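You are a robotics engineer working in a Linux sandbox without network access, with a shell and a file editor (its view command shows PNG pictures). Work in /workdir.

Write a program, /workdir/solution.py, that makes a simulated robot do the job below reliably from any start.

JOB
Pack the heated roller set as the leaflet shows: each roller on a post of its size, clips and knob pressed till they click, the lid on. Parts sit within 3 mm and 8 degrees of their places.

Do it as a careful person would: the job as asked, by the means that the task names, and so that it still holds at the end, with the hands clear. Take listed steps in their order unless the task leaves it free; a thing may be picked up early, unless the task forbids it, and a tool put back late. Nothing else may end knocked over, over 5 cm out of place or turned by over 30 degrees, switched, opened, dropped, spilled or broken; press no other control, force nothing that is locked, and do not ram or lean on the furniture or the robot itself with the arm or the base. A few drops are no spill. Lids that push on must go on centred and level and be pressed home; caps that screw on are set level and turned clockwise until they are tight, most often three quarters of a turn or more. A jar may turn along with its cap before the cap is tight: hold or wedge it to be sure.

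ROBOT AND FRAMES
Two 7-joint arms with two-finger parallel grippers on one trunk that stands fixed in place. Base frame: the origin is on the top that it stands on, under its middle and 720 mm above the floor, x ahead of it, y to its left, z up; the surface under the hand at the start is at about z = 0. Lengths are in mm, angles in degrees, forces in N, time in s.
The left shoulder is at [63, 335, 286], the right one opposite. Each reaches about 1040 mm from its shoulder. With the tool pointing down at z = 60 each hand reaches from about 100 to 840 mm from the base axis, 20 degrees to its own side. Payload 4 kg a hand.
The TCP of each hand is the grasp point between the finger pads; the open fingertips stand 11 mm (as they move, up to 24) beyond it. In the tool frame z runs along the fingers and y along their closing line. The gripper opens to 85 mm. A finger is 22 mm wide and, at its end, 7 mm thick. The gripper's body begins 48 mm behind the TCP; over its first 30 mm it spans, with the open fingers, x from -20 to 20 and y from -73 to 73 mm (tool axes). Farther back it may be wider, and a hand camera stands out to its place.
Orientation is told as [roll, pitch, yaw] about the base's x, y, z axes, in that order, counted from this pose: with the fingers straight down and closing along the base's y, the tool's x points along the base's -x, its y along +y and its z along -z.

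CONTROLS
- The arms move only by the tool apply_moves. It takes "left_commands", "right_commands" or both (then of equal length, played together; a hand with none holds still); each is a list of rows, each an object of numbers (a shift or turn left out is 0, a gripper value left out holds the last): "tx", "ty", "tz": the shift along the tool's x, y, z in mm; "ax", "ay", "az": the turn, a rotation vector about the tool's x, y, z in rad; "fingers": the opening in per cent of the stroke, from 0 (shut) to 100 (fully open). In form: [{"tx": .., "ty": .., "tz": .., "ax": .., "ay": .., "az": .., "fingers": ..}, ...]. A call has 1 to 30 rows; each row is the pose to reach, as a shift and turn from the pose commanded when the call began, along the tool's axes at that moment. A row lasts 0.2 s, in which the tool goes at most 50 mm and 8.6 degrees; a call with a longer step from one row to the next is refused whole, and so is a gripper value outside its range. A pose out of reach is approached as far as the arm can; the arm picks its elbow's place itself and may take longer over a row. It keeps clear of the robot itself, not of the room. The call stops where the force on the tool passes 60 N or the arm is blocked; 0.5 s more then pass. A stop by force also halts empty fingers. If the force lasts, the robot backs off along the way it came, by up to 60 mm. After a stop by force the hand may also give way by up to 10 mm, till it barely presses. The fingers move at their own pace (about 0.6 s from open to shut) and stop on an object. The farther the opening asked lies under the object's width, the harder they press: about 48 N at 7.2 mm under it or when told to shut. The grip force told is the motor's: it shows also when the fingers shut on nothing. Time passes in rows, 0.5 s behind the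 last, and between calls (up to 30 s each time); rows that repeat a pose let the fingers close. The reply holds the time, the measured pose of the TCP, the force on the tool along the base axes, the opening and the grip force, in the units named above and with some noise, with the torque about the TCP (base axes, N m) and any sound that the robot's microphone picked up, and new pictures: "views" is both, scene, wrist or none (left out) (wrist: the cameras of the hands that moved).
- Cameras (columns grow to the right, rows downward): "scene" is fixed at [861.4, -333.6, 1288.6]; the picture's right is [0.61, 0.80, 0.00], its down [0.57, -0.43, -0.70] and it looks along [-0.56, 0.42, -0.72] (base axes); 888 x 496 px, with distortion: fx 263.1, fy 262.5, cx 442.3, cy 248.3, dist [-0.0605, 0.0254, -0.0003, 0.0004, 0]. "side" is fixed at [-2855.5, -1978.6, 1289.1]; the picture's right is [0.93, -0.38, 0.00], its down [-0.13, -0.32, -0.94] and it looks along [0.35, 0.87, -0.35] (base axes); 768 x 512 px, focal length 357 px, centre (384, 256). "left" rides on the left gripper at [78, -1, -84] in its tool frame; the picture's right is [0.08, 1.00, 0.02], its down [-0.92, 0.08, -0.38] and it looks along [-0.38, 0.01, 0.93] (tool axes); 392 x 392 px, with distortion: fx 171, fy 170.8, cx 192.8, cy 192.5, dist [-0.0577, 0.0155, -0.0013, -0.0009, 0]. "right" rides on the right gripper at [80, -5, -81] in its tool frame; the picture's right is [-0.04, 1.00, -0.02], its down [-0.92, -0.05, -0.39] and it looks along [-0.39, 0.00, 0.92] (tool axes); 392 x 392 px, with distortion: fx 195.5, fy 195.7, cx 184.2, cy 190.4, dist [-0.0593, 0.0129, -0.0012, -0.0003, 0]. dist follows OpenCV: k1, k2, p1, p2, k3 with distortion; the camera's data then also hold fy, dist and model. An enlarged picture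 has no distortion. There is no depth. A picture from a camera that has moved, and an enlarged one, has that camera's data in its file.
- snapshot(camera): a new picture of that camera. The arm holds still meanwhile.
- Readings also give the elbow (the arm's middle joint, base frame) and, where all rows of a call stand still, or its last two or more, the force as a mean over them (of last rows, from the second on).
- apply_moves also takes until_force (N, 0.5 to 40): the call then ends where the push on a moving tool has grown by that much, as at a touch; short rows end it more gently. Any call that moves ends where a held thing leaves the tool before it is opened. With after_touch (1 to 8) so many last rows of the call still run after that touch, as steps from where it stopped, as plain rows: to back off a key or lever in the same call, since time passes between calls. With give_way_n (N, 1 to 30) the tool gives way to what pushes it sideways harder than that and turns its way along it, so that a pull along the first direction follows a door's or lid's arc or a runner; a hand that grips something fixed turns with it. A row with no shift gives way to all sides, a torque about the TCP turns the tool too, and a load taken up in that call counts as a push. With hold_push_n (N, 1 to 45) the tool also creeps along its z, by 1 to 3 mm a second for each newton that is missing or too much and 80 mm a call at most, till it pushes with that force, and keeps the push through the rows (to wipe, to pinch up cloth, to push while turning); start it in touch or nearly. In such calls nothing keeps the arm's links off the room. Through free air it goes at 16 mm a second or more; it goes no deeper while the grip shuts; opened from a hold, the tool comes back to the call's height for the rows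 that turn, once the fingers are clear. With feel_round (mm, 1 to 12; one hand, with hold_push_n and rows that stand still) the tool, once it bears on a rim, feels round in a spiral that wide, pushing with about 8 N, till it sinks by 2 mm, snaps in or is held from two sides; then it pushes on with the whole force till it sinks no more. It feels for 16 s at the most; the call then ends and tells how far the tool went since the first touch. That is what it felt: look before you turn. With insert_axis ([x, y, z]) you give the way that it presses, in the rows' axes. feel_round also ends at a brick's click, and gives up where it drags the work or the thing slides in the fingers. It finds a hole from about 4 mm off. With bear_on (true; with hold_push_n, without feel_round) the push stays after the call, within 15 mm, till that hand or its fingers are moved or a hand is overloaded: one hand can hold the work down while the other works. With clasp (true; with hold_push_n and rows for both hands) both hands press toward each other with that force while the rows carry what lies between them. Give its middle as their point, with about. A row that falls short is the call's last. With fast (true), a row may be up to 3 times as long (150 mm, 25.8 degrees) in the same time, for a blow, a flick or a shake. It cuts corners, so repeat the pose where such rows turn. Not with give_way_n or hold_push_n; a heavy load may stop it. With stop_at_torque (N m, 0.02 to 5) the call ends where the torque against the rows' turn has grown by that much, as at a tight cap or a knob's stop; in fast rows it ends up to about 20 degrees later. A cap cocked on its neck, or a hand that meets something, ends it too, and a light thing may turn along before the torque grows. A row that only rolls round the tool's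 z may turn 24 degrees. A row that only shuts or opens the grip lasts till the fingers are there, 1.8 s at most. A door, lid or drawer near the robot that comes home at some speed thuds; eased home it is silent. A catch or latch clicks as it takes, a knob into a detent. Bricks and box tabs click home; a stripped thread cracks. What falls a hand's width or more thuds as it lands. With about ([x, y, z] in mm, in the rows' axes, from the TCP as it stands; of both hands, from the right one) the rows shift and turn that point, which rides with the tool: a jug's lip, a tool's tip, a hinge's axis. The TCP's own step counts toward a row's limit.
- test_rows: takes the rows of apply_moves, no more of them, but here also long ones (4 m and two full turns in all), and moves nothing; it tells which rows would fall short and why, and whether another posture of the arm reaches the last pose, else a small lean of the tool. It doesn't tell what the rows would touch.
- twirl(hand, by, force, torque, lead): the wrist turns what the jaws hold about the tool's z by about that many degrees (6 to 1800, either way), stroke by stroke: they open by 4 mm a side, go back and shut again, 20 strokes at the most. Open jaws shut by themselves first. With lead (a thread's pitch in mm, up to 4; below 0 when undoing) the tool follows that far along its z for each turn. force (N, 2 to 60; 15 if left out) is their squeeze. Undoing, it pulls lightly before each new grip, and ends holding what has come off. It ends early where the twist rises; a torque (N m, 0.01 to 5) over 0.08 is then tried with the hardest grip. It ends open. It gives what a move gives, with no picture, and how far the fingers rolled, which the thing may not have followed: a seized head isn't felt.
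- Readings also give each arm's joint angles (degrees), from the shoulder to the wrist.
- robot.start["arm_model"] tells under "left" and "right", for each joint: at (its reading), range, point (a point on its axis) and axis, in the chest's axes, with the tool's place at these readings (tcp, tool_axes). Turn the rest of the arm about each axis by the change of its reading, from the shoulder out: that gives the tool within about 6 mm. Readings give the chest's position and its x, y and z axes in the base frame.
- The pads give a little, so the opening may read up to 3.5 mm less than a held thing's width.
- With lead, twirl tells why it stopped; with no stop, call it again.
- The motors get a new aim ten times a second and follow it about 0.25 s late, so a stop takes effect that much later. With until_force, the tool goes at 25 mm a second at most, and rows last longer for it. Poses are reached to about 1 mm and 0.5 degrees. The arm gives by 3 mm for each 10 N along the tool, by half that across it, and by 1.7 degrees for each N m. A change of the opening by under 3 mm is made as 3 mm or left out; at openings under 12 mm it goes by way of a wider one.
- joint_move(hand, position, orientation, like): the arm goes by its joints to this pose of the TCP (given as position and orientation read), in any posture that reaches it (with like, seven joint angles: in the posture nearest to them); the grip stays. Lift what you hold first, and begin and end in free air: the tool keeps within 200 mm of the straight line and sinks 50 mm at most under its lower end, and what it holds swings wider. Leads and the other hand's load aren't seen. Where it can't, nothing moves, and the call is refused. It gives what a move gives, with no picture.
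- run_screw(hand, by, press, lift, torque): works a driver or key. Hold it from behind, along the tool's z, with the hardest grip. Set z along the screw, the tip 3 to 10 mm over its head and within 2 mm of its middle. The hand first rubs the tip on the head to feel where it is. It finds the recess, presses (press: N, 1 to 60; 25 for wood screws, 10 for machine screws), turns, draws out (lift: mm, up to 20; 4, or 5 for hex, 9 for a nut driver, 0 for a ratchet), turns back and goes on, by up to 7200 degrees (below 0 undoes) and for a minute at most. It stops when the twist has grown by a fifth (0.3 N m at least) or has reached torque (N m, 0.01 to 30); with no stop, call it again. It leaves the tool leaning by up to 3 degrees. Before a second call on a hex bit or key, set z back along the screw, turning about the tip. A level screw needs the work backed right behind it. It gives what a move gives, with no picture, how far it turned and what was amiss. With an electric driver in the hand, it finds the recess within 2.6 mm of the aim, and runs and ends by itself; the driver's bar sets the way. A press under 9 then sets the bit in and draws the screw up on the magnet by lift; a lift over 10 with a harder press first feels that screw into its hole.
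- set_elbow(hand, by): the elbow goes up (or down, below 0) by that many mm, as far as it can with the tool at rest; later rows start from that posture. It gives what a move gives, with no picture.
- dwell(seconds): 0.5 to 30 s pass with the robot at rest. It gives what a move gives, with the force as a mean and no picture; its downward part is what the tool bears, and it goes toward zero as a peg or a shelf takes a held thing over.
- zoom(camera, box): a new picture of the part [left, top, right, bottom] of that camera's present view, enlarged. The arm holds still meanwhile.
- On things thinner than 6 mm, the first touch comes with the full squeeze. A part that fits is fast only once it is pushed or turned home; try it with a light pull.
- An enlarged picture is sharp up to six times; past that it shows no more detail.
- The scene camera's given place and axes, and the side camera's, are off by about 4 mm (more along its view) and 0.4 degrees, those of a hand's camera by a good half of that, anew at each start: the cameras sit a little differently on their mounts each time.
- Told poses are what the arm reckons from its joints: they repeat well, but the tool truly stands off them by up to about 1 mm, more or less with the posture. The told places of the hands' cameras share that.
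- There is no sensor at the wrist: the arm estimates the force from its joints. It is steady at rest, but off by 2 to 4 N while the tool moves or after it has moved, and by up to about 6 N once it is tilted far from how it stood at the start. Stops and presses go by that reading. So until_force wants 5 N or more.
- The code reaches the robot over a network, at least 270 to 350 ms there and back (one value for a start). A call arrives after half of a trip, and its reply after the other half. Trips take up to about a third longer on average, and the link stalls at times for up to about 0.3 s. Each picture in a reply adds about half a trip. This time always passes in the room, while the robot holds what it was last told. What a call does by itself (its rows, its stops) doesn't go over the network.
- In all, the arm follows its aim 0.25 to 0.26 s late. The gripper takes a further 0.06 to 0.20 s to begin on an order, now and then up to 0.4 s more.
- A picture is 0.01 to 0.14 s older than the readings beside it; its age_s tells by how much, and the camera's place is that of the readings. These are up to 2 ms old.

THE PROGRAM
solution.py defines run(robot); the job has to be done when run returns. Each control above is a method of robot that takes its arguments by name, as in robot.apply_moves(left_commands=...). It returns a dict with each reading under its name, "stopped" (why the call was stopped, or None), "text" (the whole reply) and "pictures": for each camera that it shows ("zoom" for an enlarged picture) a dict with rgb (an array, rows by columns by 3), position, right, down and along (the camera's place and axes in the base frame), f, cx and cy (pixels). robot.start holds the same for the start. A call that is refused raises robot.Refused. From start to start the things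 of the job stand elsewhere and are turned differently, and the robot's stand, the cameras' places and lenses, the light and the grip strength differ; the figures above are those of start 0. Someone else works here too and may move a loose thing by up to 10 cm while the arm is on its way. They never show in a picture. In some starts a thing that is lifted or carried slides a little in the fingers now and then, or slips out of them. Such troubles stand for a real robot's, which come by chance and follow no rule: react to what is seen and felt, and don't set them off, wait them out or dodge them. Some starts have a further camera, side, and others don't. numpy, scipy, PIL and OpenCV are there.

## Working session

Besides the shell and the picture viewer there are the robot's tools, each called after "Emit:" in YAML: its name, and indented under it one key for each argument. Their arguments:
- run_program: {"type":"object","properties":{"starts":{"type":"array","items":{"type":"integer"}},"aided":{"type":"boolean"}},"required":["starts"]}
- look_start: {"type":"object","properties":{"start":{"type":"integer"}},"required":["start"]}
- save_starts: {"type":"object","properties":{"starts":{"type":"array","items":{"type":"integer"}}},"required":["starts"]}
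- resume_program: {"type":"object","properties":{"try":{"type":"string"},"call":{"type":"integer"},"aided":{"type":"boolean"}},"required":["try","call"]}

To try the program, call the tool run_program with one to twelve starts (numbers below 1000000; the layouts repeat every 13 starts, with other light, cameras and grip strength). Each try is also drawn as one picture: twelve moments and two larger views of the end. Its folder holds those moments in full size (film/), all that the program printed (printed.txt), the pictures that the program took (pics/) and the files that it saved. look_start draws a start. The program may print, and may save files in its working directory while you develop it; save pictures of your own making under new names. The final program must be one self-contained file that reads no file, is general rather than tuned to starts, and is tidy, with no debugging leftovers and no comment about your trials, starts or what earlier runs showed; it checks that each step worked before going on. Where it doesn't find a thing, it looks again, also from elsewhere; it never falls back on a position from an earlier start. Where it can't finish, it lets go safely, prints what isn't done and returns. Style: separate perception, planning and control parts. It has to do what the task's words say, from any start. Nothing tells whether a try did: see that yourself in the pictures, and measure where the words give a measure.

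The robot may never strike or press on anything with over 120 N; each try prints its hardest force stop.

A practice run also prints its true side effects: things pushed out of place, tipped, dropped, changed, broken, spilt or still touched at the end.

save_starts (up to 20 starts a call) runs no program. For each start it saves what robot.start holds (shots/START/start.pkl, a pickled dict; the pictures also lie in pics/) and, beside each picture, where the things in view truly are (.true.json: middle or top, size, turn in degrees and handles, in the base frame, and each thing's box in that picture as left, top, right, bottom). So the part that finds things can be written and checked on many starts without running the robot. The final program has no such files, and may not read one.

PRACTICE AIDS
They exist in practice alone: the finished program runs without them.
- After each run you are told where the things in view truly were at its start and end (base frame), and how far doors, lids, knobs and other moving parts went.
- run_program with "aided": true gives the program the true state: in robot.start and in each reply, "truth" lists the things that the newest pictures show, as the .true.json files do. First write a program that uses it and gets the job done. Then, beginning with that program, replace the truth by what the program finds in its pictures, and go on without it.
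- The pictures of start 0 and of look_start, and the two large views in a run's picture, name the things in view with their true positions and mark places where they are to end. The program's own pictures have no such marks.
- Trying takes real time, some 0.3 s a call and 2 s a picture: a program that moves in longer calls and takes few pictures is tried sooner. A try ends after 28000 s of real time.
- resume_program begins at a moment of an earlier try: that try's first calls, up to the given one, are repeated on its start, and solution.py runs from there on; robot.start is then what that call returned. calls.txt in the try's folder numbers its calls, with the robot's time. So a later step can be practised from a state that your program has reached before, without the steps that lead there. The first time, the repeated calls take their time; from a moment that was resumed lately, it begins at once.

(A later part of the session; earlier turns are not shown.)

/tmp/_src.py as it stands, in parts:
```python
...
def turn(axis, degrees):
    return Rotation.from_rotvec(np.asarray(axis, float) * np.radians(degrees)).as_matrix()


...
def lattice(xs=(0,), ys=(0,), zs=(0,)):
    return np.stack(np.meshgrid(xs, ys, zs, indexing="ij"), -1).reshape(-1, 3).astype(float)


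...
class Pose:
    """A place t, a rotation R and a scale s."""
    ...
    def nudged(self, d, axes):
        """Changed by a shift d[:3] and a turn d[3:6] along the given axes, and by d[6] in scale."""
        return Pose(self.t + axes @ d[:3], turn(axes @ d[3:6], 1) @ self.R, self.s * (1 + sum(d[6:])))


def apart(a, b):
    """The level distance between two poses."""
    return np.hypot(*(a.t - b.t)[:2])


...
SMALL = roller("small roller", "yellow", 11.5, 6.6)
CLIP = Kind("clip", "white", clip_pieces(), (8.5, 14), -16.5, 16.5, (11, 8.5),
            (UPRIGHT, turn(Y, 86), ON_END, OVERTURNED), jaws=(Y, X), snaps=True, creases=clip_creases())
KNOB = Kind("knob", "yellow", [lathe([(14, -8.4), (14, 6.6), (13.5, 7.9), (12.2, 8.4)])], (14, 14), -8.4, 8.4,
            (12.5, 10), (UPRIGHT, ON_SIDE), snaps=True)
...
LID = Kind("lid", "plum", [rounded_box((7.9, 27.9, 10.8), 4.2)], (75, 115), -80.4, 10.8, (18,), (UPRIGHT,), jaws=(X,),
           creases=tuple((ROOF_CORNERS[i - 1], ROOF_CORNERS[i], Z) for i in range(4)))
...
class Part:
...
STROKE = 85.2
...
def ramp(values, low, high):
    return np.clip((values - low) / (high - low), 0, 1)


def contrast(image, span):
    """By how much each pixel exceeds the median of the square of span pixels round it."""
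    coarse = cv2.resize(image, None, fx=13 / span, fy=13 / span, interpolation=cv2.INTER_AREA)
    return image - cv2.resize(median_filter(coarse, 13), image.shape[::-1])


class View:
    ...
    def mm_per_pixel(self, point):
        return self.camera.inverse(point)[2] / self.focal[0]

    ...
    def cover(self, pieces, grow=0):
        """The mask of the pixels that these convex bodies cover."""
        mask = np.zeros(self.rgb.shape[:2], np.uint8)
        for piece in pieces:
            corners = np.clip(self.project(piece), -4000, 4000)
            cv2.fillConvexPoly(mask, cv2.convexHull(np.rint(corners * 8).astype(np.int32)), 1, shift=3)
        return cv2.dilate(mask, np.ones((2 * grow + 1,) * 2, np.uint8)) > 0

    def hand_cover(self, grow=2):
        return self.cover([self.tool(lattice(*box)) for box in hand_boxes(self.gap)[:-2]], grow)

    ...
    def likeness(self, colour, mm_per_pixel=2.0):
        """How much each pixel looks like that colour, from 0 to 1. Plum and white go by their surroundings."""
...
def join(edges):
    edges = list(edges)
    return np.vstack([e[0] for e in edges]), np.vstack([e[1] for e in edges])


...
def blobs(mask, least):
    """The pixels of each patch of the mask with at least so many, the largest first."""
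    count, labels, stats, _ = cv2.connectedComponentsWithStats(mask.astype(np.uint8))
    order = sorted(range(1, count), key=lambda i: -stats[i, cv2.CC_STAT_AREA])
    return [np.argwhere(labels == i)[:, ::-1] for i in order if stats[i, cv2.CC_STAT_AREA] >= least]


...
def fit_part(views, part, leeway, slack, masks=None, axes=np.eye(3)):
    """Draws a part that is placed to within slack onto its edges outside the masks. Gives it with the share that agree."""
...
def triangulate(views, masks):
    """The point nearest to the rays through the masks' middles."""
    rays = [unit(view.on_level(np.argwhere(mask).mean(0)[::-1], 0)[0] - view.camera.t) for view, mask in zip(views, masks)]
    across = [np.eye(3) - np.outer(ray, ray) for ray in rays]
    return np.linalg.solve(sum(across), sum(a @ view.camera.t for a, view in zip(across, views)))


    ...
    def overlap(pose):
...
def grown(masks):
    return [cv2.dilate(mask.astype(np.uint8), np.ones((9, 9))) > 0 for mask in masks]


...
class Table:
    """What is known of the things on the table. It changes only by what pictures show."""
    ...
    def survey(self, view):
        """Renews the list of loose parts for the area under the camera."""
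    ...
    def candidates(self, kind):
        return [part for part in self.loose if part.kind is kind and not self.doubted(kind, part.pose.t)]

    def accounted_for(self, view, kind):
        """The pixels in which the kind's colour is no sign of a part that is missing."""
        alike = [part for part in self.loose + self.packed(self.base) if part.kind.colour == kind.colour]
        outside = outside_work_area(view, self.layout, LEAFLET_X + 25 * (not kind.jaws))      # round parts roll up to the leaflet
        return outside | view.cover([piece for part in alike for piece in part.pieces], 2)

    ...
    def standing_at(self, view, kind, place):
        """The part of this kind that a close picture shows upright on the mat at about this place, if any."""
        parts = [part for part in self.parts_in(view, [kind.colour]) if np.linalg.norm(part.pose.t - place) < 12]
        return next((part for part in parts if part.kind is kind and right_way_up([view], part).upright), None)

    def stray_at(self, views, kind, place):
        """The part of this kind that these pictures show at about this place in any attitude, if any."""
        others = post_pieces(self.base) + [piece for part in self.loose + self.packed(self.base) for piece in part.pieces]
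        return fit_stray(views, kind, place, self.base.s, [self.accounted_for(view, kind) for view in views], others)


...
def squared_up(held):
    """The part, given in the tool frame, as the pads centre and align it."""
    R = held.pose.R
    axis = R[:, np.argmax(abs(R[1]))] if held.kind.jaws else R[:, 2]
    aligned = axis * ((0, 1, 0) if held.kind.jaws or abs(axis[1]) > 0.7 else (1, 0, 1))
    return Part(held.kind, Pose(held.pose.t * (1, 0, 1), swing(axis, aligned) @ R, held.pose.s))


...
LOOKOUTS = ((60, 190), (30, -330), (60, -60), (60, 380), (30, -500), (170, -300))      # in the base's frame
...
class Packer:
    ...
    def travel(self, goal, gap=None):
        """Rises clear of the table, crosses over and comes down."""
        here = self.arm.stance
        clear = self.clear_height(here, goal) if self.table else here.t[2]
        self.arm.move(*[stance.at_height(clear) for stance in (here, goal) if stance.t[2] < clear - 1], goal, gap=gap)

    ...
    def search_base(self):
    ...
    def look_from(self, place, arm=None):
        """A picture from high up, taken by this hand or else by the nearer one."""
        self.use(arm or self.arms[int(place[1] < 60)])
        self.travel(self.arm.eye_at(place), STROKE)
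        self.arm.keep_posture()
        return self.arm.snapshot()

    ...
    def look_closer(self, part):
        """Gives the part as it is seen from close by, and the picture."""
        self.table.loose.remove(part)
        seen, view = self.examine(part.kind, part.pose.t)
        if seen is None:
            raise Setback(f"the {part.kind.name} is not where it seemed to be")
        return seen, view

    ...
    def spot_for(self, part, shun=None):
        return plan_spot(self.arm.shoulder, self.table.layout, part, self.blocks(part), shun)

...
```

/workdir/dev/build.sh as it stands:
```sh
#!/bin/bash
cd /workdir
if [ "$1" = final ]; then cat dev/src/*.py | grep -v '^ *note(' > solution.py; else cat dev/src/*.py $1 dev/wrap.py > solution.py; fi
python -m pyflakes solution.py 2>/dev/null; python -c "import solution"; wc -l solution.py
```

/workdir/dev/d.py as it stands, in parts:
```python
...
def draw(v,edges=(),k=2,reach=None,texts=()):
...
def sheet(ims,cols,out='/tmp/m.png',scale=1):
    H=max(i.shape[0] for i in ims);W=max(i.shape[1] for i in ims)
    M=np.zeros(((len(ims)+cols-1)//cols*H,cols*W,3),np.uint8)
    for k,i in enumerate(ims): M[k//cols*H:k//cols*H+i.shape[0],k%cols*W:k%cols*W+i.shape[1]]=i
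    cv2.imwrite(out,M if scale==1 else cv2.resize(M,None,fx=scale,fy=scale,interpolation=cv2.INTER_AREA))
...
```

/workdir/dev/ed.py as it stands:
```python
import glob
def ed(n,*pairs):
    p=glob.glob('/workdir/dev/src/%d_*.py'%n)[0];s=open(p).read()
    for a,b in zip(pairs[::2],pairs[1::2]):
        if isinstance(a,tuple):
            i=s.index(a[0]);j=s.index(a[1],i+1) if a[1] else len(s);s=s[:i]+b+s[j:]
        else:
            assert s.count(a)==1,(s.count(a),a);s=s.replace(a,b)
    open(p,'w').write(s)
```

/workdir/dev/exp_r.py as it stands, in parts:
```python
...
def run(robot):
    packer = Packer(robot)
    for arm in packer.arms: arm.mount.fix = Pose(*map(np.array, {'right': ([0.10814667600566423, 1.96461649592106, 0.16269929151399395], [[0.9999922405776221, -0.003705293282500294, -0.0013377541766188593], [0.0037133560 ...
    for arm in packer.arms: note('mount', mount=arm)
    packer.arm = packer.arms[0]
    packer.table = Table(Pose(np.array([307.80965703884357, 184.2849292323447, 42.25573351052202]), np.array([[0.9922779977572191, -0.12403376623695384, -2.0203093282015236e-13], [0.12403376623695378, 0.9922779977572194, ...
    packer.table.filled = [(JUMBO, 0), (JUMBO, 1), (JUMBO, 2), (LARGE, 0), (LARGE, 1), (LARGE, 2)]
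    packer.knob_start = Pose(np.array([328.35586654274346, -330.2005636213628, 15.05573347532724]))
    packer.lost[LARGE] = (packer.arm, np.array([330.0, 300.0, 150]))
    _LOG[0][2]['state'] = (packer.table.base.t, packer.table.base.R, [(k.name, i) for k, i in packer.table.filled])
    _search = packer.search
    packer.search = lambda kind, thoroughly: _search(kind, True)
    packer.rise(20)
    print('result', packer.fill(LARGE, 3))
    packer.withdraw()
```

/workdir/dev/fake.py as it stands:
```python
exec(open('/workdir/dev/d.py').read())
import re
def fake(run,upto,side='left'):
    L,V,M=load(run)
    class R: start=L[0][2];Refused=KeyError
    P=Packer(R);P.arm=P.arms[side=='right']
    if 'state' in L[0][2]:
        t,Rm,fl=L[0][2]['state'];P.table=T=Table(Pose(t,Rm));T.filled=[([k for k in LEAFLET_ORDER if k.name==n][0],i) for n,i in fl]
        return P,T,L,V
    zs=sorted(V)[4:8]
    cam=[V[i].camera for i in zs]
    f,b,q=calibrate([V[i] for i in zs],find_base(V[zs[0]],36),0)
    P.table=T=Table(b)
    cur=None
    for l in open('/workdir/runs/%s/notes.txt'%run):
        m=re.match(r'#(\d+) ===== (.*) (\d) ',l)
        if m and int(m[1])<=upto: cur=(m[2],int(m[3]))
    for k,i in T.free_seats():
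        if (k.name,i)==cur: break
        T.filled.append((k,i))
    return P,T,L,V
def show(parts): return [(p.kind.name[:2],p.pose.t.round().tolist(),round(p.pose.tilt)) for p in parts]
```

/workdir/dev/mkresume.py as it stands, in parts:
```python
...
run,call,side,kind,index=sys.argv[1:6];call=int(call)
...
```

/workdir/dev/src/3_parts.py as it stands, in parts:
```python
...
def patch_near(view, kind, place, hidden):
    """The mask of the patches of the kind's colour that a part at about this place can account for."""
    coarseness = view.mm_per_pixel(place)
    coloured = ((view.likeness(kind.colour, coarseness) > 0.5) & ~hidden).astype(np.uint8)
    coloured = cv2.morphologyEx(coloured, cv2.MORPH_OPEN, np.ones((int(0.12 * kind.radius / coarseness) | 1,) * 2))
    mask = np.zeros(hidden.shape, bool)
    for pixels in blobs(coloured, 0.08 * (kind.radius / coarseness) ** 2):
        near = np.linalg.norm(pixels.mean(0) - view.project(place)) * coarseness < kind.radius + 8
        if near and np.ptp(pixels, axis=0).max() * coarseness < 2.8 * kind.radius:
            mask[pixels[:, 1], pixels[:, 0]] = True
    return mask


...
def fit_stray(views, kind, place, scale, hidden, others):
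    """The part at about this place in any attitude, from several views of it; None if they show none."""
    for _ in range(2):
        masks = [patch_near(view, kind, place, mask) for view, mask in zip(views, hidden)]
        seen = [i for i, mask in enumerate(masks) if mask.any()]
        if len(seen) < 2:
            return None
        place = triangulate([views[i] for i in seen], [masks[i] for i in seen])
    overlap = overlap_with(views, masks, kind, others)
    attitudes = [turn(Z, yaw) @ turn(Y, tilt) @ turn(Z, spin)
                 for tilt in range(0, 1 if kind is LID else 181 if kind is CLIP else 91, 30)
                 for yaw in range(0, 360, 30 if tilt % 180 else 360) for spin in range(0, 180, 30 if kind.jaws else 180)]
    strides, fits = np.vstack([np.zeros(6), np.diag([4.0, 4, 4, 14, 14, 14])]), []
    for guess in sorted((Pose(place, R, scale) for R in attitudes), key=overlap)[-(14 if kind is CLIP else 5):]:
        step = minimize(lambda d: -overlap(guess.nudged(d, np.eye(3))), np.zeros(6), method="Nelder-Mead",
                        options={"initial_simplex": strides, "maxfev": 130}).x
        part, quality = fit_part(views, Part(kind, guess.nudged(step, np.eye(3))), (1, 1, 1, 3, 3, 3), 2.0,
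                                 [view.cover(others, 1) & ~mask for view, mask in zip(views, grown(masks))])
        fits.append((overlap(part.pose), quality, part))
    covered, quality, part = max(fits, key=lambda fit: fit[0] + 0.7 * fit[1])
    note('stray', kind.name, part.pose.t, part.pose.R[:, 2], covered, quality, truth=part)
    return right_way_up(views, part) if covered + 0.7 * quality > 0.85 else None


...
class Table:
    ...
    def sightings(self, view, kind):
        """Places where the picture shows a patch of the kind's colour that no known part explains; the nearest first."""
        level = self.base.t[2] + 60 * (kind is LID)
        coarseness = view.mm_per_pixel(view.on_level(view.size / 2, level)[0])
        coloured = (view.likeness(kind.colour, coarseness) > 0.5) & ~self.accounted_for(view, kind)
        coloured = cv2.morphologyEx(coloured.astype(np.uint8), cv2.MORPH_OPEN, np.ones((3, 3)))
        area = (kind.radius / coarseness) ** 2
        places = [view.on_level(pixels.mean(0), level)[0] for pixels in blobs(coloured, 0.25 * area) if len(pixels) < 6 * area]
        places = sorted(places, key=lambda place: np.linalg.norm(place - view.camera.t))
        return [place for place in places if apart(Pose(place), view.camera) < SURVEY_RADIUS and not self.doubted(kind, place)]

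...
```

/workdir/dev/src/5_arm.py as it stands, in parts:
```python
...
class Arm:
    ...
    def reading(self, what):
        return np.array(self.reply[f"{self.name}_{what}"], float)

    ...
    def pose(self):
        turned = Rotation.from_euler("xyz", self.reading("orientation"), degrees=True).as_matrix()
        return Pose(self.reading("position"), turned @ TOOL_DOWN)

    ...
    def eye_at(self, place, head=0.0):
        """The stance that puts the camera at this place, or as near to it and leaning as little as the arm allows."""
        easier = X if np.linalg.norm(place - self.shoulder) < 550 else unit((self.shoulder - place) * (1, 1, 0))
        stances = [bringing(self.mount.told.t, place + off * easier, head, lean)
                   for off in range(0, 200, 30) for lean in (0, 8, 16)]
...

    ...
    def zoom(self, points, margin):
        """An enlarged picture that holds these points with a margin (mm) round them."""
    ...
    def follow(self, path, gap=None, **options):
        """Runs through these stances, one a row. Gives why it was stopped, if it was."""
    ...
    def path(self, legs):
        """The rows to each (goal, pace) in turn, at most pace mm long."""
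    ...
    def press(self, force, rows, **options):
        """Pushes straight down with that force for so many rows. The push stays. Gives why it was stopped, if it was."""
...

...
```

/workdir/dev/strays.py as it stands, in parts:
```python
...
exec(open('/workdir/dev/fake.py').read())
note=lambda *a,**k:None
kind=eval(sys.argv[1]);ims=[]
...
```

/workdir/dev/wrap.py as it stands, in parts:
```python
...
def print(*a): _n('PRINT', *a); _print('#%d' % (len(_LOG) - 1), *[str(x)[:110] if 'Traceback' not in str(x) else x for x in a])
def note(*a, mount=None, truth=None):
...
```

```bash
cd /workdir/dev; python - <<'E'
from ed import ed
ed(5,('        """Goes down the (goal, pace) legs till','    def press(self'),
'''        """Goes along the (goal, pace) legs till the push grows by force. Gives how far above the end it stopped."""
        self.follow(self.path(legs), until_force=force)
        note('felt', self.pose.t - legs[-1][0].t, self.reading('contact_force'))
        return self.pose.t[2] - legs[-1][0].t[2]

''')
ed(6,
'''        """Finds the base, and calibrates each hand's camera on it."""
''','''        """With each hand: finds the base, calibrates the camera on it and looks over that side of the mat."""
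''',
'''            base = self.search_base()
        self.table = Table(base)
''','''            base = self.search_base()
            self.table = self.table or Table(base)
            self.survey(self.look_from(base((*LOOKOUTS[self.arms.index(arm)], LOOKOUT_HEIGHT)), arm))
''',
"self.table.layout((x, y, 290)) for","self.table.layout((x, y, LOOKOUT_HEIGHT)) for",
"CROSSING = 290 ","LOOKOUT_HEIGHT = 290\nCROSSING = 290 ",
("            table.survey(view)\n","            if len(table.candidates(kind)) >= wanted"),"            self.survey(view)\n",
"    def lookouts(self, kind","""    def survey(self, view):
        table = self.table
        table.survey(view)
        note('survey', ' '.join(p.kind.name[:2] + ('' if p.upright else '_') for p in table.loose))
        self.knob_start = self.knob_start or next((k.pose for k in table.candidates(KNOB) if k.pose.t[1] < 0), None)

    def lookouts(self, kind""",
"        self.table.loose.remove(part)\n        seen, view","        self.table.forget(part)\n        seen, view",
'''        part, view = self.look_closer(part)
        spot = self.spot_for(part, shun)
''','''        spot = self.spot_for(part, shun)
        if spot:
            self.survey(self.look_from(np.r_[spot.t[:2], self.table.base.t[2] + LOOKOUT_HEIGHT], self.arm))
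        part, view = self.look_closer(part)
        spot = self.spot_for(part, shun)
''')
ed(3,"    def doubted(self","""    def forget(self, part):
        self.loose = [other for other in self.loose if other.kind is not part.kind or apart(other.pose, part.pose) > 12]

    def doubted(self""")
E
sed -i 's/^    packer.rise(20)$/    packer.rise(20)\n    for xy in LOOKOUTS[:2]: packer.survey(packer.look_from(packer.table.base((*xy, 290))))/' mkresume.py exp_r.py; ./build.sh dev/exp_r.py
```

```text
2003 solution.py
```

Emit:
resume_program:
  try: "014_start2"
  call: 333
  aided: true

```text
start 2: the program ran to its end; ended at 858 s after 87 calls; force stops 0; side effects: none; picture: runs/020_start2/film.png
truly, at the start (base frame, mm): jumbo heated roller middle [217.0, 439.0, 35.0], turned 169.0 degrees; jumbo heated roller middle [297.0, 357.0, 35.0], turned -168.0 degrees; jumbo heated roller middle [320.0, 465.0, 35.0], turned 168.0 degrees; jumbo heated roller middle [374.0, 475.0, 35.0], turned 32.0 degrees; large heated roller middle [218.0, 345.0, 35.0], turned -12.0 degrees; large heated roller middle [268.0, 440.0, 35.0], turned 163.0 degrees; large heated roller middle [353.0, 353.0, 35.0], turned 125.0 degrees; large heated roller middle [396.0, 345.0, 35.0], turned 154.0 degrees; small heated roller middle [200.0, 398.0, 35.0], turned 42.0 degrees; small heated roller middle [299.0, 413.0, 35.0], turned -164.0 degrees; small heated roller middle [335.0, 421.0, 35.0], turned -151.0 degrees; small heated roller middle [384.0, 407.0, 35.0], turned 143.0 degrees; roller set lid middle [428.0, -197.0, 51.0], turned 98.0 degrees; butterfly clip middle [278.0, -122.0, 22.0], turned 109.0 degrees; butterfly clip middle [309.0, -164.0,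 26.0], turned 97.0 degrees; butterfly clip middle [300.0, -216.0, 22.0], turned 103.0 degrees
truly, at the end (base frame, mm): jumbo heated roller middle [292.0, -19.0, 23.0], turned 180.0 degrees; jumbo heated roller middle [348.0, 218.0, 71.0], turned 162.0 degrees; jumbo heated roller middle [356.0, 162.0, 71.0], turned -156.0 degrees; jumbo heated roller middle [363.0, 106.0, 71.0], turned 32.0 degrees; large heated roller middle [299.0, 212.0, 71.0], turned -22.0 degrees; large heated roller middle [293.0, 267.0, 71.0], turned -164.0 degrees; large heated roller middle [313.0, 100.0, 71.0], turned 124.0 degrees; large heated roller middle [306.0, 156.0, 71.0], turned 157.0 degrees; small heated roller middle [200.0, 398.0, 35.0], turned 42.0 degrees; small heated roller middle [293.0, 453.0, 16.0], turned -179.0 degrees; small heated roller middle [335.0, 421.0, 35.0], turned -151.0 degrees; small heated roller middle [384.0, 407.0, 35.0], turned 143.0 degrees; roller set lid middle [428.0, -197.0, 51.0], turned 98.0 degrees; butterfly clip middle [278.0, -122.0, 22.0], turned 109.0 degrees; butterfly clip middle [309.0, -164.0, 26.0], turned 97.0 degrees; butterfly clip middle [300.0, -216.0, 22.0], turned 103.0 degrees
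#84 result True
```

```bash
cd /workdir/dev; cat > /tmp/t.py <<'E'
exec(open('/workdir/dev/fake.py').read())
ims=[]
for run,c in (('014_start0',1213),('014_start5',1086),('014_start8',821)):
    P,T,L,V=fake(run,c,'right')
    ids=[i for i in sorted(V) if i>c]
    print(run,[(i,V[i].kind[0],V[i].camera.t.round().tolist()) for i in ids[:12]])
    print([ (t['centre'],t['tilt'],t['yaw']) for t in L[ids[0]][2]['truth'] if 'lid' in t['name']])
    v=V[ids[0]]
    ims+=[draw(v,k=1,texts=[run])]
    for col in('plum','purple'):
        ims.append(cv2.cvtColor((255*v.likeness(col,1.5)).astype(np.uint8)[::-1,::-1],cv2.COLOR_GRAY2BGR))
sheet(ims,3)
E
python /tmp/t.py
```

```text
014_start0 [(1217, 's', [420.0, 165.0, 359.0]), (1220, 's', [424.0, -162.0, 343.0]), (1222, 'z', [488.0, -79.0, 249.0]), (1224, 'z', [488.0, -159.0, 250.0]), (1226, 'z', [488.0, 1.0, 250.0]), (1228, 'z', [507.0, -52.0, 243.0]), (1230, 'z', [507.0, -133.0, 244.0]), (1232, 'z', [507.0, 27.0, 245.0]), (1236, 's', [419.0, 164.0, 358.0]), (1239, 's', [426.0, -163.0, 344.0]), (1241, 'z', [507.0, -50.0, 245.0]), (1243, 'z', [507.0, -130.0, 244.0])]
[([432.0, 114.0, 92.0], 11, 92.0)]
014_start5 [(1090, 's', [417.0, 169.0, 353.0]), (1093, 's', [427.0, -154.0, 340.0]), (1096, 's', [421.0, 361.0, 334.0]), (1098, 'z', [433.0, 179.0, 238.0]), (1100, 'z', [433.0, 98.0, 240.0]), (1102, 'z', [432.0, 258.0, 239.0]), (1104, 'z', [322.0, 190.0, 239.0]), (1106, 'z', [322.0, 110.0, 239.0]), (1108, 'z', [322.0, 270.0, 239.0]), (1110, 's', [441.0, 111.0, 334.0]), (1112, 'z', [326.0, 129.0, 239.0]), (1114, 'z', [326.0, 49.0, 239.0])]
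[([428.0, 61.0, 85.0], 13, 95.0)]
014_start8 [(825, 's', [397.0, 213.0, 346.0]), (828, 's', [439.0, -115.0, 332.0]), (830, 'z', [478.0, -4.0, 233.0]), (832, 'z', [483.0, -83.0, 229.0]), (836, 's', [397.0, 213.0, 346.0]), (839, 's', [440.0, -115.0, 333.0]), (841, 'z', [476.0, -8.0, 233.0]), (843, 'z', [476.0, -89.0, 233.0]), (845, 'z', [476.0, 72.0, 232.0]), (849, 's', [398.0, 214.0, 346.0]), (852, 's', [440.0, -116.0, 332.0]), (854, 'z', [479.0, -4.0, 232.0])]
[([462.0, -2.0, 69.0], 11, 101.0)]
```

View /tmp/m.png

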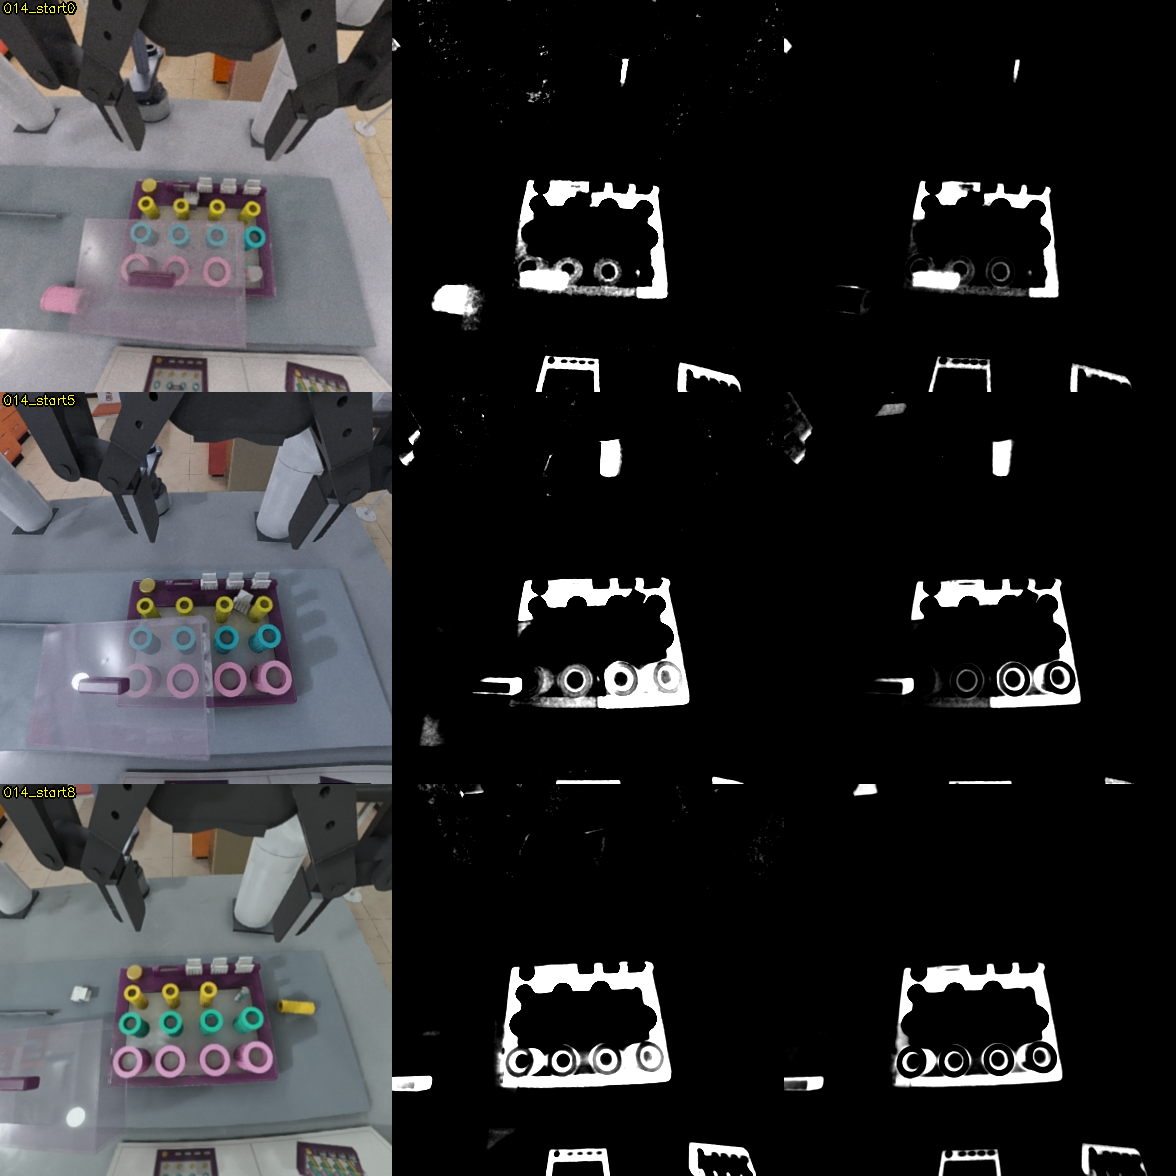

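```bash
cd /workdir/dev; python - <<'E'
from ed import ed
ed(3,"def patch_near(view","""def telltale_pixels(view, kind, coarseness):
    \"\"\"The pixels of the kind's colour. The lid veils what it lies on, so only its handle is fully purple.\"\"\"
    return view.likeness("purple" if kind is LID else kind.colour, coarseness) > 0.5


def patch_near(view""",
"((view.likeness(kind.colour, coarseness) > 0.5) & ~hidden).astype","(telltale_pixels(view, kind, coarseness) & ~hidden).astype",
"(view.likeness(kind.colour, coarseness) > 0.5) & ~self.accounted_for","telltale_pixels(view, kind, coarseness) & ~self.accounted_for")
ed(6,('''        """Looks closely for a part at this place, from three''',"        if part:\n            table.loose.append"),
'''        """Looks closely for a part at this place, and from further sides unless it plainly stands there.

        Gives the part or None, and the picture from above.
        """
        table, views = self.table, []
        height = max(table.base.t[2], place[2] - 55) + 190
        around = place + (kind.radius + 95 * (kind is LID)) * lattice((-0.7, 0.7), (-0.7, 0.7), (-0.3, 0.3))

        def look(x, y):
            self.travel(self.arm.eye_at(np.r_[place[:2] + (x, y), height]), STROKE)
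            views.append(self.arm.zoom(around, 45 if y else 32))
        look(10, 0)
        part = table.standing_at(views[0], kind, place)
        if self.wary or not part:
            look(-15, -80)
            if not part or fit_part(views, part, (1, 1, 2, 0, 0, 1), 2.0)[1] < 0.45:
                look(-15, 80)
                part = table.stray_at(views, kind, place) or part
''',
"        self.felt = []          # blocks","        self.wary = False       # whether something went wrong since the fingers last took a part\n        self.felt = []          # blocks",
"for what the fingers met unseen since they last took a part","for what they met unseen in that time",
"        self.held, self.felt = squared_up(Part(kind, arm.pose.inverse @ seen.pose)), []","        self.held = squared_up(Part(kind, arm.pose.inverse @ seen.pose))\n        self.wary, self.felt = False, []",
"                troubled = True\n","                troubled = self.wary = True\n")
E
python strays.py CLIP 015_start0 014_start2 014_start8 014_start5
```

```text
015_start0 11 69 (array([-4.62,  0.45,  4.66]), 36, 1)  1.7s
015_start0 17 69 (array([-5.17,  0.74,  5.29]), 35, 0)  1.6s
015_start0 68 70 (array([-5.29,  0.21,  4.64]), 36, 0)  1.7s
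015_start0 74 70 (array([-4.97,  0.49,  4.46]), 37, 0)  1.7s
015_start0 93 69 (array([-4.76,  0.19,  4.57]), 36, 0)  1.6s
015_start0 99 69 (array([-4.67,  0.15,  5.13]), 36, 0)  1.6s
014_start2 908 85 (array([ 0.26, -0.71,  1.51]), 86, 0)  1.7s
014_start2 1021 85 (array([ 0.22, -0.94,  0.71]), 85, 0)  1.6s
014_start8 617 85 (array([-0.02, -0.81, -0.01]), 86, 0)  1.7s
014_start8 636 85 (array([-0.12, -0.1 ,  0.35]), 85, 0)  1.8s
014_start8 655 85 (array([-0.27, -0.44,  0.  ]), 86, 0)  1.7s
014_start8 675 85 (array([-0.22,  0.29, -0.35]), 86, 0)  1.8s
014_start8 752 85 (array([ 0.38, -0.03,  0.21]), 88, 0)  1.7s
```

View /tmp/m.png

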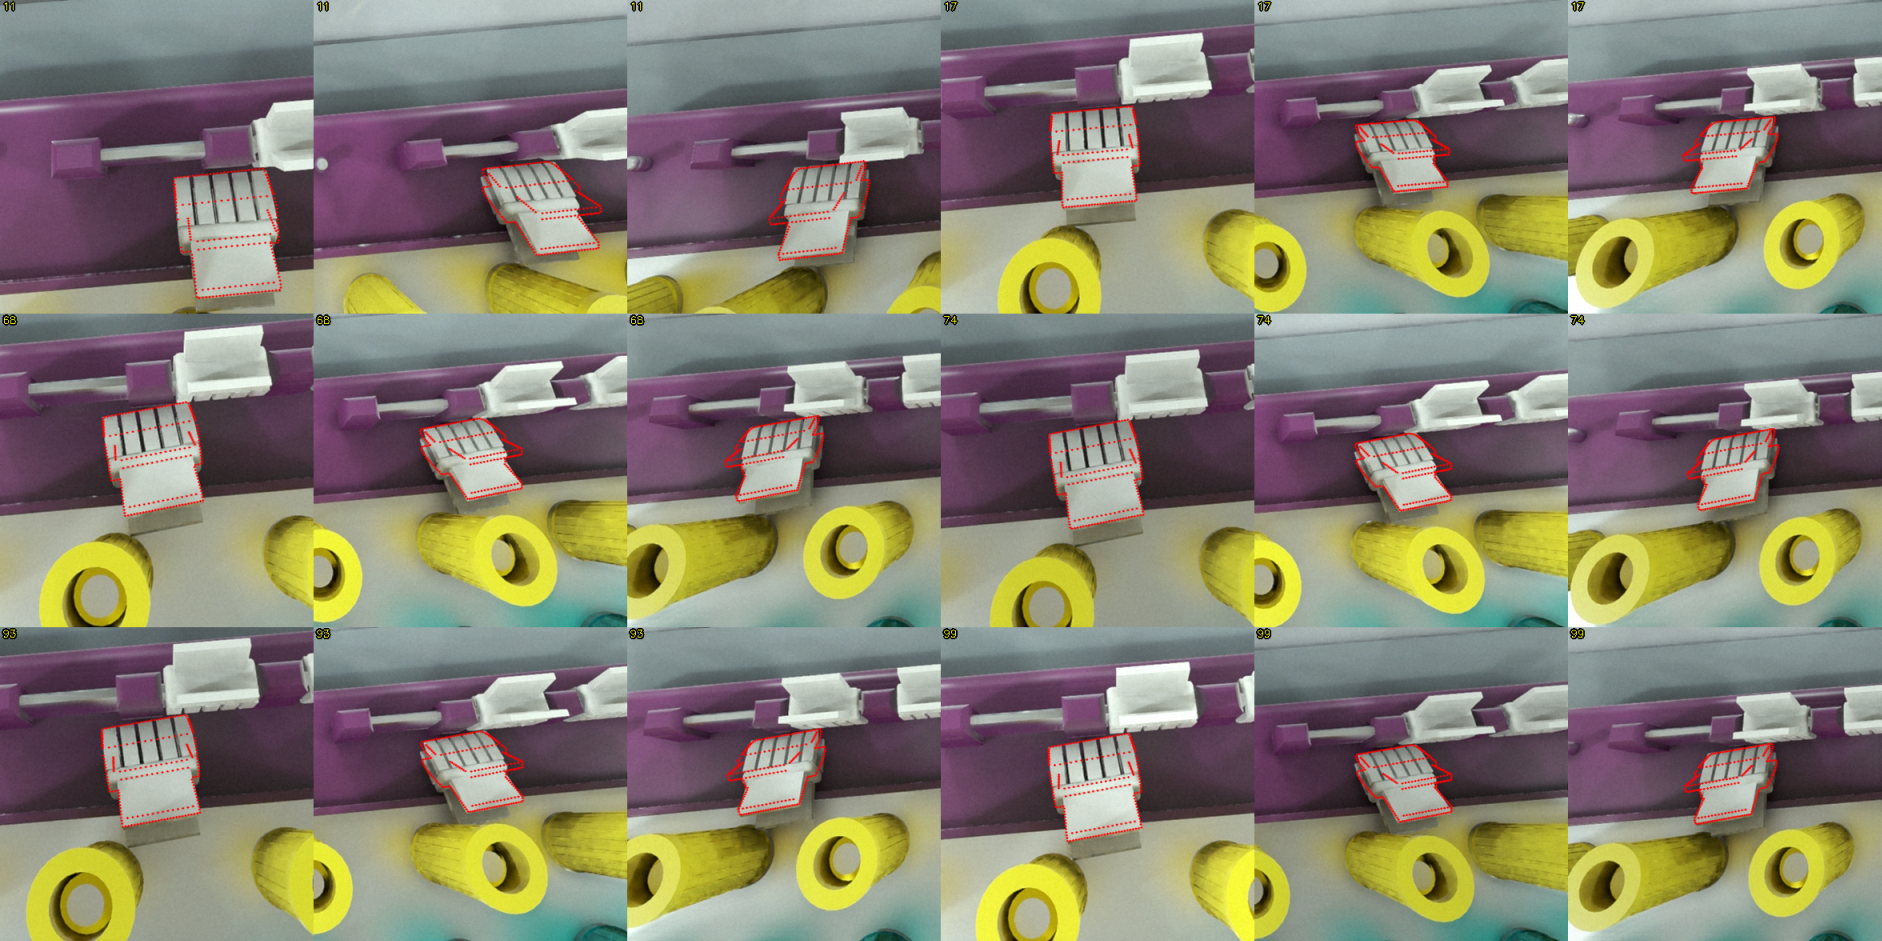

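```bash
cd /workdir/dev; python - <<'E'
from ed import ed
ed(3,("    bare = [(~mask * np.where","\n    def overlap(pose)"),
'''    bare = []       # how much it counts against a pose that it covers a pixel outside the mask
    for view, mask in zip(views, masks):
        cost = 2.0 - 1.65 * view.likeness("grey") if kind is CLIP else 1.0      # white is grey in the shade
        bare.append((~mask * np.where(view.cover(others) | view.hand_cover(), 0.15, cost))[::shrink, ::shrink])
''',
("    strides, fits = np.vstack","    note('stray'"),
'''    strides = np.vstack([np.zeros(6), np.diag([4.0, 4, 4, 14, 14, 14])])
    in_front = [view.cover(others, 1) & ~mask for view, mask in zip(views, grown(masks))]

    def fit(guess):
        step = minimize(lambda d: -overlap(guess.nudged(d, np.eye(3))), np.zeros(6), method="Nelder-Mead",
                        options={"initial_simplex": strides, "maxfev": 130}).x
        part, quality = fit_part(views, Part(kind, guess.nudged(step, np.eye(3))), (1, 1, 1, 3, 3, 3), 2.0, in_front)
        return overlap(part.pose) + 0.7 * quality, part

    def best_of(guesses):
        return max(map(fit, guesses), key=lambda found: found[0])
    pose = best_of(sorted((Pose(place, R, scale) for R in attitudes), key=overlap)[-(14 if kind is CLIP else 5):])[1].pose
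    merit, part = best_of([pose] + [replace(pose, R=pose.R @ turn(axis, a)) for axis in (X, Y) for a in (-25, 25)])
''',
"covered, quality, truth=part","merit, truth=part",
"if covered + 0.7 * quality > 0.85","if merit > 0.85")
ed(2,'''        return ramp(contrast(light + warm / 2, 65 / mm_per_pixel), 0.04, 0.16) * ramp(np.hypot(magenta, warm / 2), 0.22, 0.16)''',
'''        grey = ramp(np.hypot(magenta, warm / 2), 0.22, 0.16)
        return grey if colour == "grey" else grey * ramp(contrast(light + warm / 2, 65 / mm_per_pixel), 0.04, 0.16)''')
E
sed -i 's/^note=lambda \*a,\*\*k:None/note=lambda *a,**k:setattr(fit_stray,"last",round(a[4],2)) if a[0]=="stray" else None/' strays.py
python strays.py CLIP 015_start0 014_start2 014_start8 014_start5
```

```text
015_start0 11 69 (array([-1.16,  0.78,  0.04]), 69, 0) 1.28 2.1s
015_start0 17 69 (array([-1.05,  0.93,  0.09]), 69, 0) 1.31 2.2s
015_start0 68 70 (array([-5.31,  0.24,  4.45]), 36, 0) 1.07 2.3s
015_start0 74 70 (array([-4.97,  0.5 ,  4.52]), 37, 0) 1.09 2.2s
015_start0 93 69 (array([-2.32,  0.27, -0.09]), 143, 0) 1.12 2.0s
015_start0 99 69 (array([-0.74,  0.51,  0.54]), 67, 0) 1.28 2.1s
014_start2 908 85 (array([ 0.26, -0.71,  1.52]), 86, 0) 1.52 2.1s
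014_start2 1021 85 (array([ 0.22, -0.93,  0.73]), 85, 0) 1.59 2.0s
014_start8 617 85 (array([-0.02, -0.82, -0.  ]), 86, 0) 1.43 2.0s
014_start8 636 85 (array([-0.12, -0.1 ,  0.35]), 85, 0) 1.56 2.1s
014_start8 655 85 (array([-0.27, -0.45,  0.01]), 86, 0) 1.52 2.0s
014_start8 675 85 (array([-0.22,  0.3 , -0.35]), 86, 0) 1.52 2.1s
014_start8 752 85 (array([0.43, 0.24, 1.84]), 74, -1) 1.42 2.0s
```

```bash
cd /workdir/dev; python - <<'E'
from ed import ed
ed(3,("    def fit(guess):\n        step = minimize","    note('stray'"),
'''    def fit(guess):
        step = minimize(lambda d: -overlap(guess.nudged(d, np.eye(3))), np.zeros(6), method="Nelder-Mead",
                        options={"initial_simplex": strides, "maxfev": 130}).x
        part, _ = fit_part(views, Part(kind, guess.nudged(step, np.eye(3))), (2, 2, 2, 8, 8, 8), 3.0, in_front)
        part, quality = fit_part(views, part, (1, 1, 1, 3, 3, 3), 1.5, in_front)
        return overlap(part.pose) + 0.7 * quality, part

    def ranked(found):
        return sorted(found, key=lambda entry: -entry[0])
    fits = ranked(map(fit, sorted((Pose(place, R, scale) for R in attitudes), key=overlap)[-(14 if kind is CLIP else 5):]))
    pivot = Pose(place)
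    fits += [fit(pivot @ Pose(R=turn(part.pose.R @ axis, a)) @ pivot.inverse @ part.pose)       # out of false optima
             for _, part in fits[:3 if kind is CLIP else 1] for axis in (X, Y, 2 * Y) for a in (-18, 18)]
    merit, part = ranked(fits)[0]
''')
E
python strays.py CLIP 015_start0 014_start2 014_start8 014_start5
```

```text
015_start0 11 69 (array([-1.17,  0.72,  0.09]), 69, 0) 1.26 6.8s
015_start0 17 69 (array([-1.05,  0.93,  0.1 ]), 69, 0) 1.32 6.6s
015_start0 68 70 (array([-1.26,  0.8 , -0.07]), 70, 0) 1.16 6.8s
015_start0 74 70 (array([-1.08,  0.91,  0.58]), 67, 0) 1.2 6.2s
015_start0 93 69 (array([-0.58,  0.65,  0.37]), 70, 0) 1.31 5.5s
015_start0 99 69 (array([-0.59,  0.54,  0.36]), 69, 0) 1.36 6.0s
014_start2 908 85 (array([ 0.25, -0.69,  1.58]), 86, 0) 1.5 5.8s
014_start2 1021 85 (array([ 0.22, -0.93,  0.74]), 85, 0) 1.59 6.6s
014_start8 617 85 (array([-0.01, -0.85,  0.05]), 86, 0) 1.44 6.0s
014_start8 636 85 (array([-0.12, -0.11,  0.37]), 85, 0) 1.56 6.1s
014_start8 655 85 (array([-0.27, -0.44,  0.01]), 86, 0) 1.52 6.2s
014_start8 675 85 (array([-0.22,  0.29, -0.34]), 86, 0) 1.52 6.3s
014_start8 752 85 (array([ 0.33,  0.28, -0.5 ]), 86, 0) 1.51 6.4s
```

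```bash
cd /workdir/dev; for k in JUMBO SMALL KNOB LID; do python strays.py $k 014_start0 014_start2 014_start8 014_start5; done
```

```text
014_start0 95 90 (array([-0.24,  0.87,  0.5 ]), 90, 0) 1.3 1.5s
014_start0 106 90 (array([-0.17,  0.93,  0.77]), 90, 0) 1.29 1.6s
014_start2 110 90 (array([-0.31, -0.15,  0.42]), 90, 0) 1.33 1.3s
014_start2 130 90 (array([ 0.19, -0.96,  0.67]), 90, 0) 1.49 1.5s
014_start2 150 90 (array([-0.12, -0.17,  0.16]), 90, 0) 1.42 1.6s
014_start2 170 90 (array([ 0.07, -0.11,  0.77]), 90, 0) 1.44 1.5s
014_start8 95 90 (array([ 0.37, -0.27, -0.73]), 90, 0) 1.23 1.4s
014_start8 114 90 (array([ 0.44, -0.37,  0.24]), 90, 0) 1.39 1.5s
014_start0 309 81 (array([-0.54,  0.44,  0.19]), 81, -24) 1.26 1.3s
014_start0 315 81 (array([-0.44, -0.37,  0.37]), 81, -54) 1.31 1.2s
014_start0 389 90 (array([-0.86,  1.14,  0.52]), 90, 1) 1.39 1.4s
014_start0 416 90 (array([-0.39,  1.22,  0.14]), 89, 0) 1.38 1.2s
014_start0 436 90 (array([-0.74,  0.67, -0.51]), 90, 0) 1.42 1.4s
014_start2 634 90 (array([ 0.16,  1.04, -0.1 ]), 90, 0) 1.35 1.5s
014_start2 673 90 (array([0.68, 0.51, 1.06]), 89, 0) 1.33 1.2s
014_start2 693 90 (array([ 0.53,  0.11, -0.47]), 90, 0) 1.38 1.3s
014_start2 712 90 (array([ 0.01,  0.93, -0.34]), 90, 0) 1.38 1.4s
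014_start2 751 90 (array([-0.54,  0.63, -0.74]), 90, 0) 1.31 1.4s
014_start2 771 90 (array([-0.37,  0.57, -0.58]), 90, 0) 1.4 1.4s
014_start2 790 90 (array([ 0.42,  0.34, -0.01]), 90, 0) 1.4 1.4s
014_start8 332 90 None 1.4 0.0s
014_start8 372 90 (array([ 0.09, -0.31,  0.77]), 90, 0) 1.38 1.3s
014_start8 391 90 (array([ 0.11, -0.19,  0.33]), 90, -1) 1.42 1.4s
014_start8 410 90 (array([ 0.06, -0.29,  0.44]), 90, 0) 1.32 1.4s
014_start5 302 90 (array([ 0.5 , -0.5 ,  0.04]), 90, 0) 1.28 1.2s
014_start5 319 90 (array([ 0.44, -0.41, -0.47]), 89, 0) 1.3 1.2s
014_start8 845 11 (array([-0.11,  0.69, -0.38]), 12, 0) 1.32 1.1s
014_start8 898 11 (array([-0.18,  0.33, -0.05]), 11, 0) 1.32 1.1s
014_start5 1187 13 None 1.32 0.0s
014_start5 1403 13 None 0.67 0.9s
```

```bash
cd /workdir/dev; cat > /tmp/t.py <<'E'
exec(open('/workdir/dev/fake.py').read())
ims=[]
for run,c,kind in (('014_start8',332,SMALL),('014_start5',1187,LID),('014_start5',1403,LID)):
    P,T,L,V=fake(run,c,'right')
    for v in [V[j] for j in sorted(V) if j<=c][-3:]:
        im=draw(v,k=1,texts=[run]);m=telltale_pixels(v,kind,0.5)&~T.accounted_for(v,kind)
        cc,_=cv2.findContours(m[::-1,::-1].astype(np.uint8),cv2.RETR_LIST,1);cv2.drawContours(im,cc,-1,(0,255,0),1);ims.append(im)
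sheet(ims,3,scale=0.8)
E
python /tmp/t.py
```

```text
(no output)
```

View /tmp/m.png

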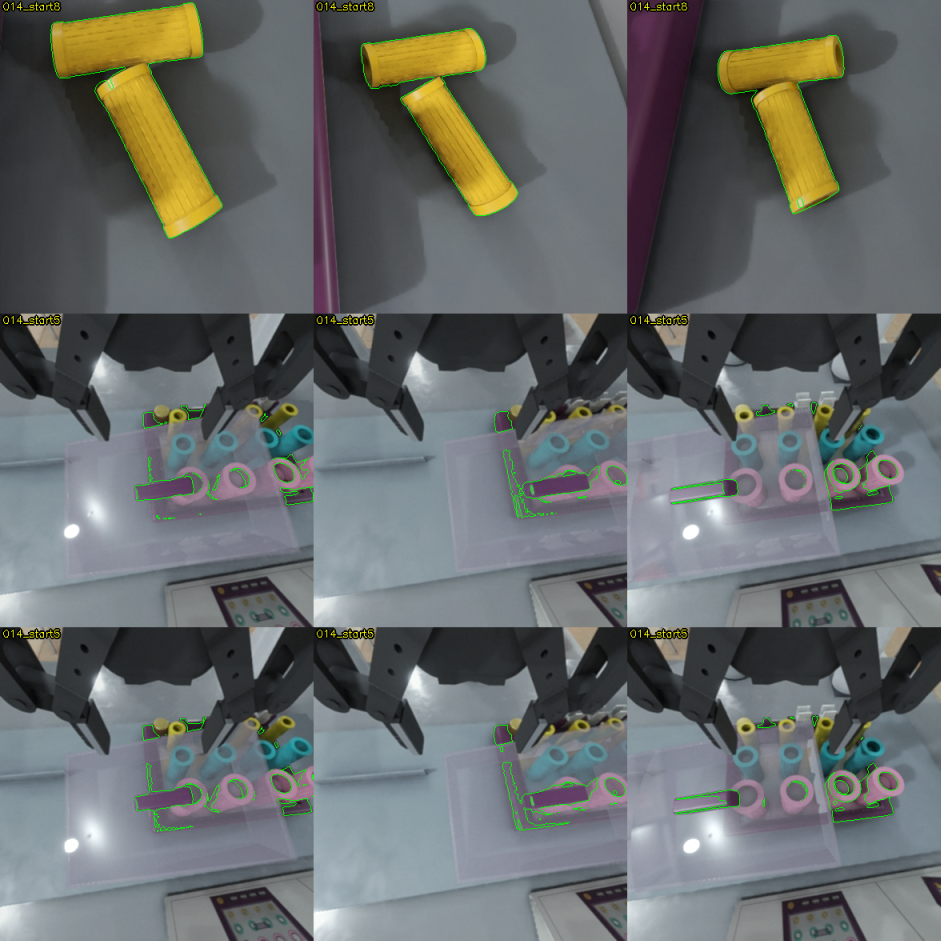

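```bash
cd /workdir/dev; python - <<'E'
from ed import ed
ed(3,'''    return view.likeness("purple" if kind is LID else kind.colour, coarseness) > 0.5
''','''    coloured = view.likeness("purple") > 0.8 if kind is LID else view.likeness(kind.colour, coarseness) > 0.5
    thinnest = int(max(2, (6 if kind is LID else 0.12 * kind.radius) / coarseness)) | 1
    return cv2.morphologyEx((coloured & ~hidden).astype(np.uint8), cv2.MORPH_OPEN, np.ones((thinnest, thinnest)))
''',"def telltale_pixels(view, kind, coarseness)","def telltale_pixels(view, kind, coarseness, hidden)",
("    coloured = (telltale_pixels(view","    mask = np.zeros(hidden.shape"),"",
"    for pixels in blobs(coloured, 0.08","    for pixels in blobs(telltale_pixels(view, kind, coarseness, hidden), 0.08",
("        coloured = telltale_pixels(view, kind, coarseness) &","        area = (kind"),"        coloured = telltale_pixels(view, kind, coarseness, self.accounted_for(view, kind))\n",
("        seen = [i for i, mask in","    overlap = overlap_with"),
'''        areas = [mask.sum() * view.mm_per_pixel(place) ** 2 for view, mask in zip(views, masks)]
        seen = [i for i, area in enumerate(areas) if area > 0.5 * np.median(areas)]
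        if len(seen) < 2:
            return None
        place = triangulate([views[i] for i in seen], [masks[i] for i in seen])
    views, masks = [views[i] for i in seen], [masks[i] for i in seen]
''')
E
python strays.py LID 014_start0 014_start8 014_start5;python strays.py CLIP 015_start0; python mkresume.py 014_start5 1086 right LID 0 433 80 CLIP:3; ./build.sh dev/exp_r.py
```

```text
014_start8 845 11 (array([ 0.37,  0.58, -0.47]), 12, 0) 1.2 1.2s
014_start8 898 11 (array([-0.13,  0.31, -0.01]), 11, 0) 1.23 1.1s
014_start5 1187 13 None 0.84 0.8s
014_start5 1403 13 (array([-0.3 ,  1.11, -0.76]), 14, 0) 1.41 0.8s
015_start0 11 69 (array([-1.17,  0.72,  0.09]), 69, 0) 1.26 5.0s
015_start0 17 69 (array([-1.05,  0.93,  0.1 ]), 69, 0) 1.32 5.4s
015_start0 68 70 (array([-1.26,  0.8 , -0.07]), 70, 0) 1.16 5.5s
015_start0 74 70 (array([-1.08,  0.91,  0.58]), 67, 0) 1.2 5.6s
015_start0 93 69 (array([-0.58,  0.65,  0.37]), 70, 0) 1.31 4.9s
015_start0 99 69 (array([-0.59,  0.54,  0.36]), 69, 0) 1.36 5.3s
2026 solution.py
```

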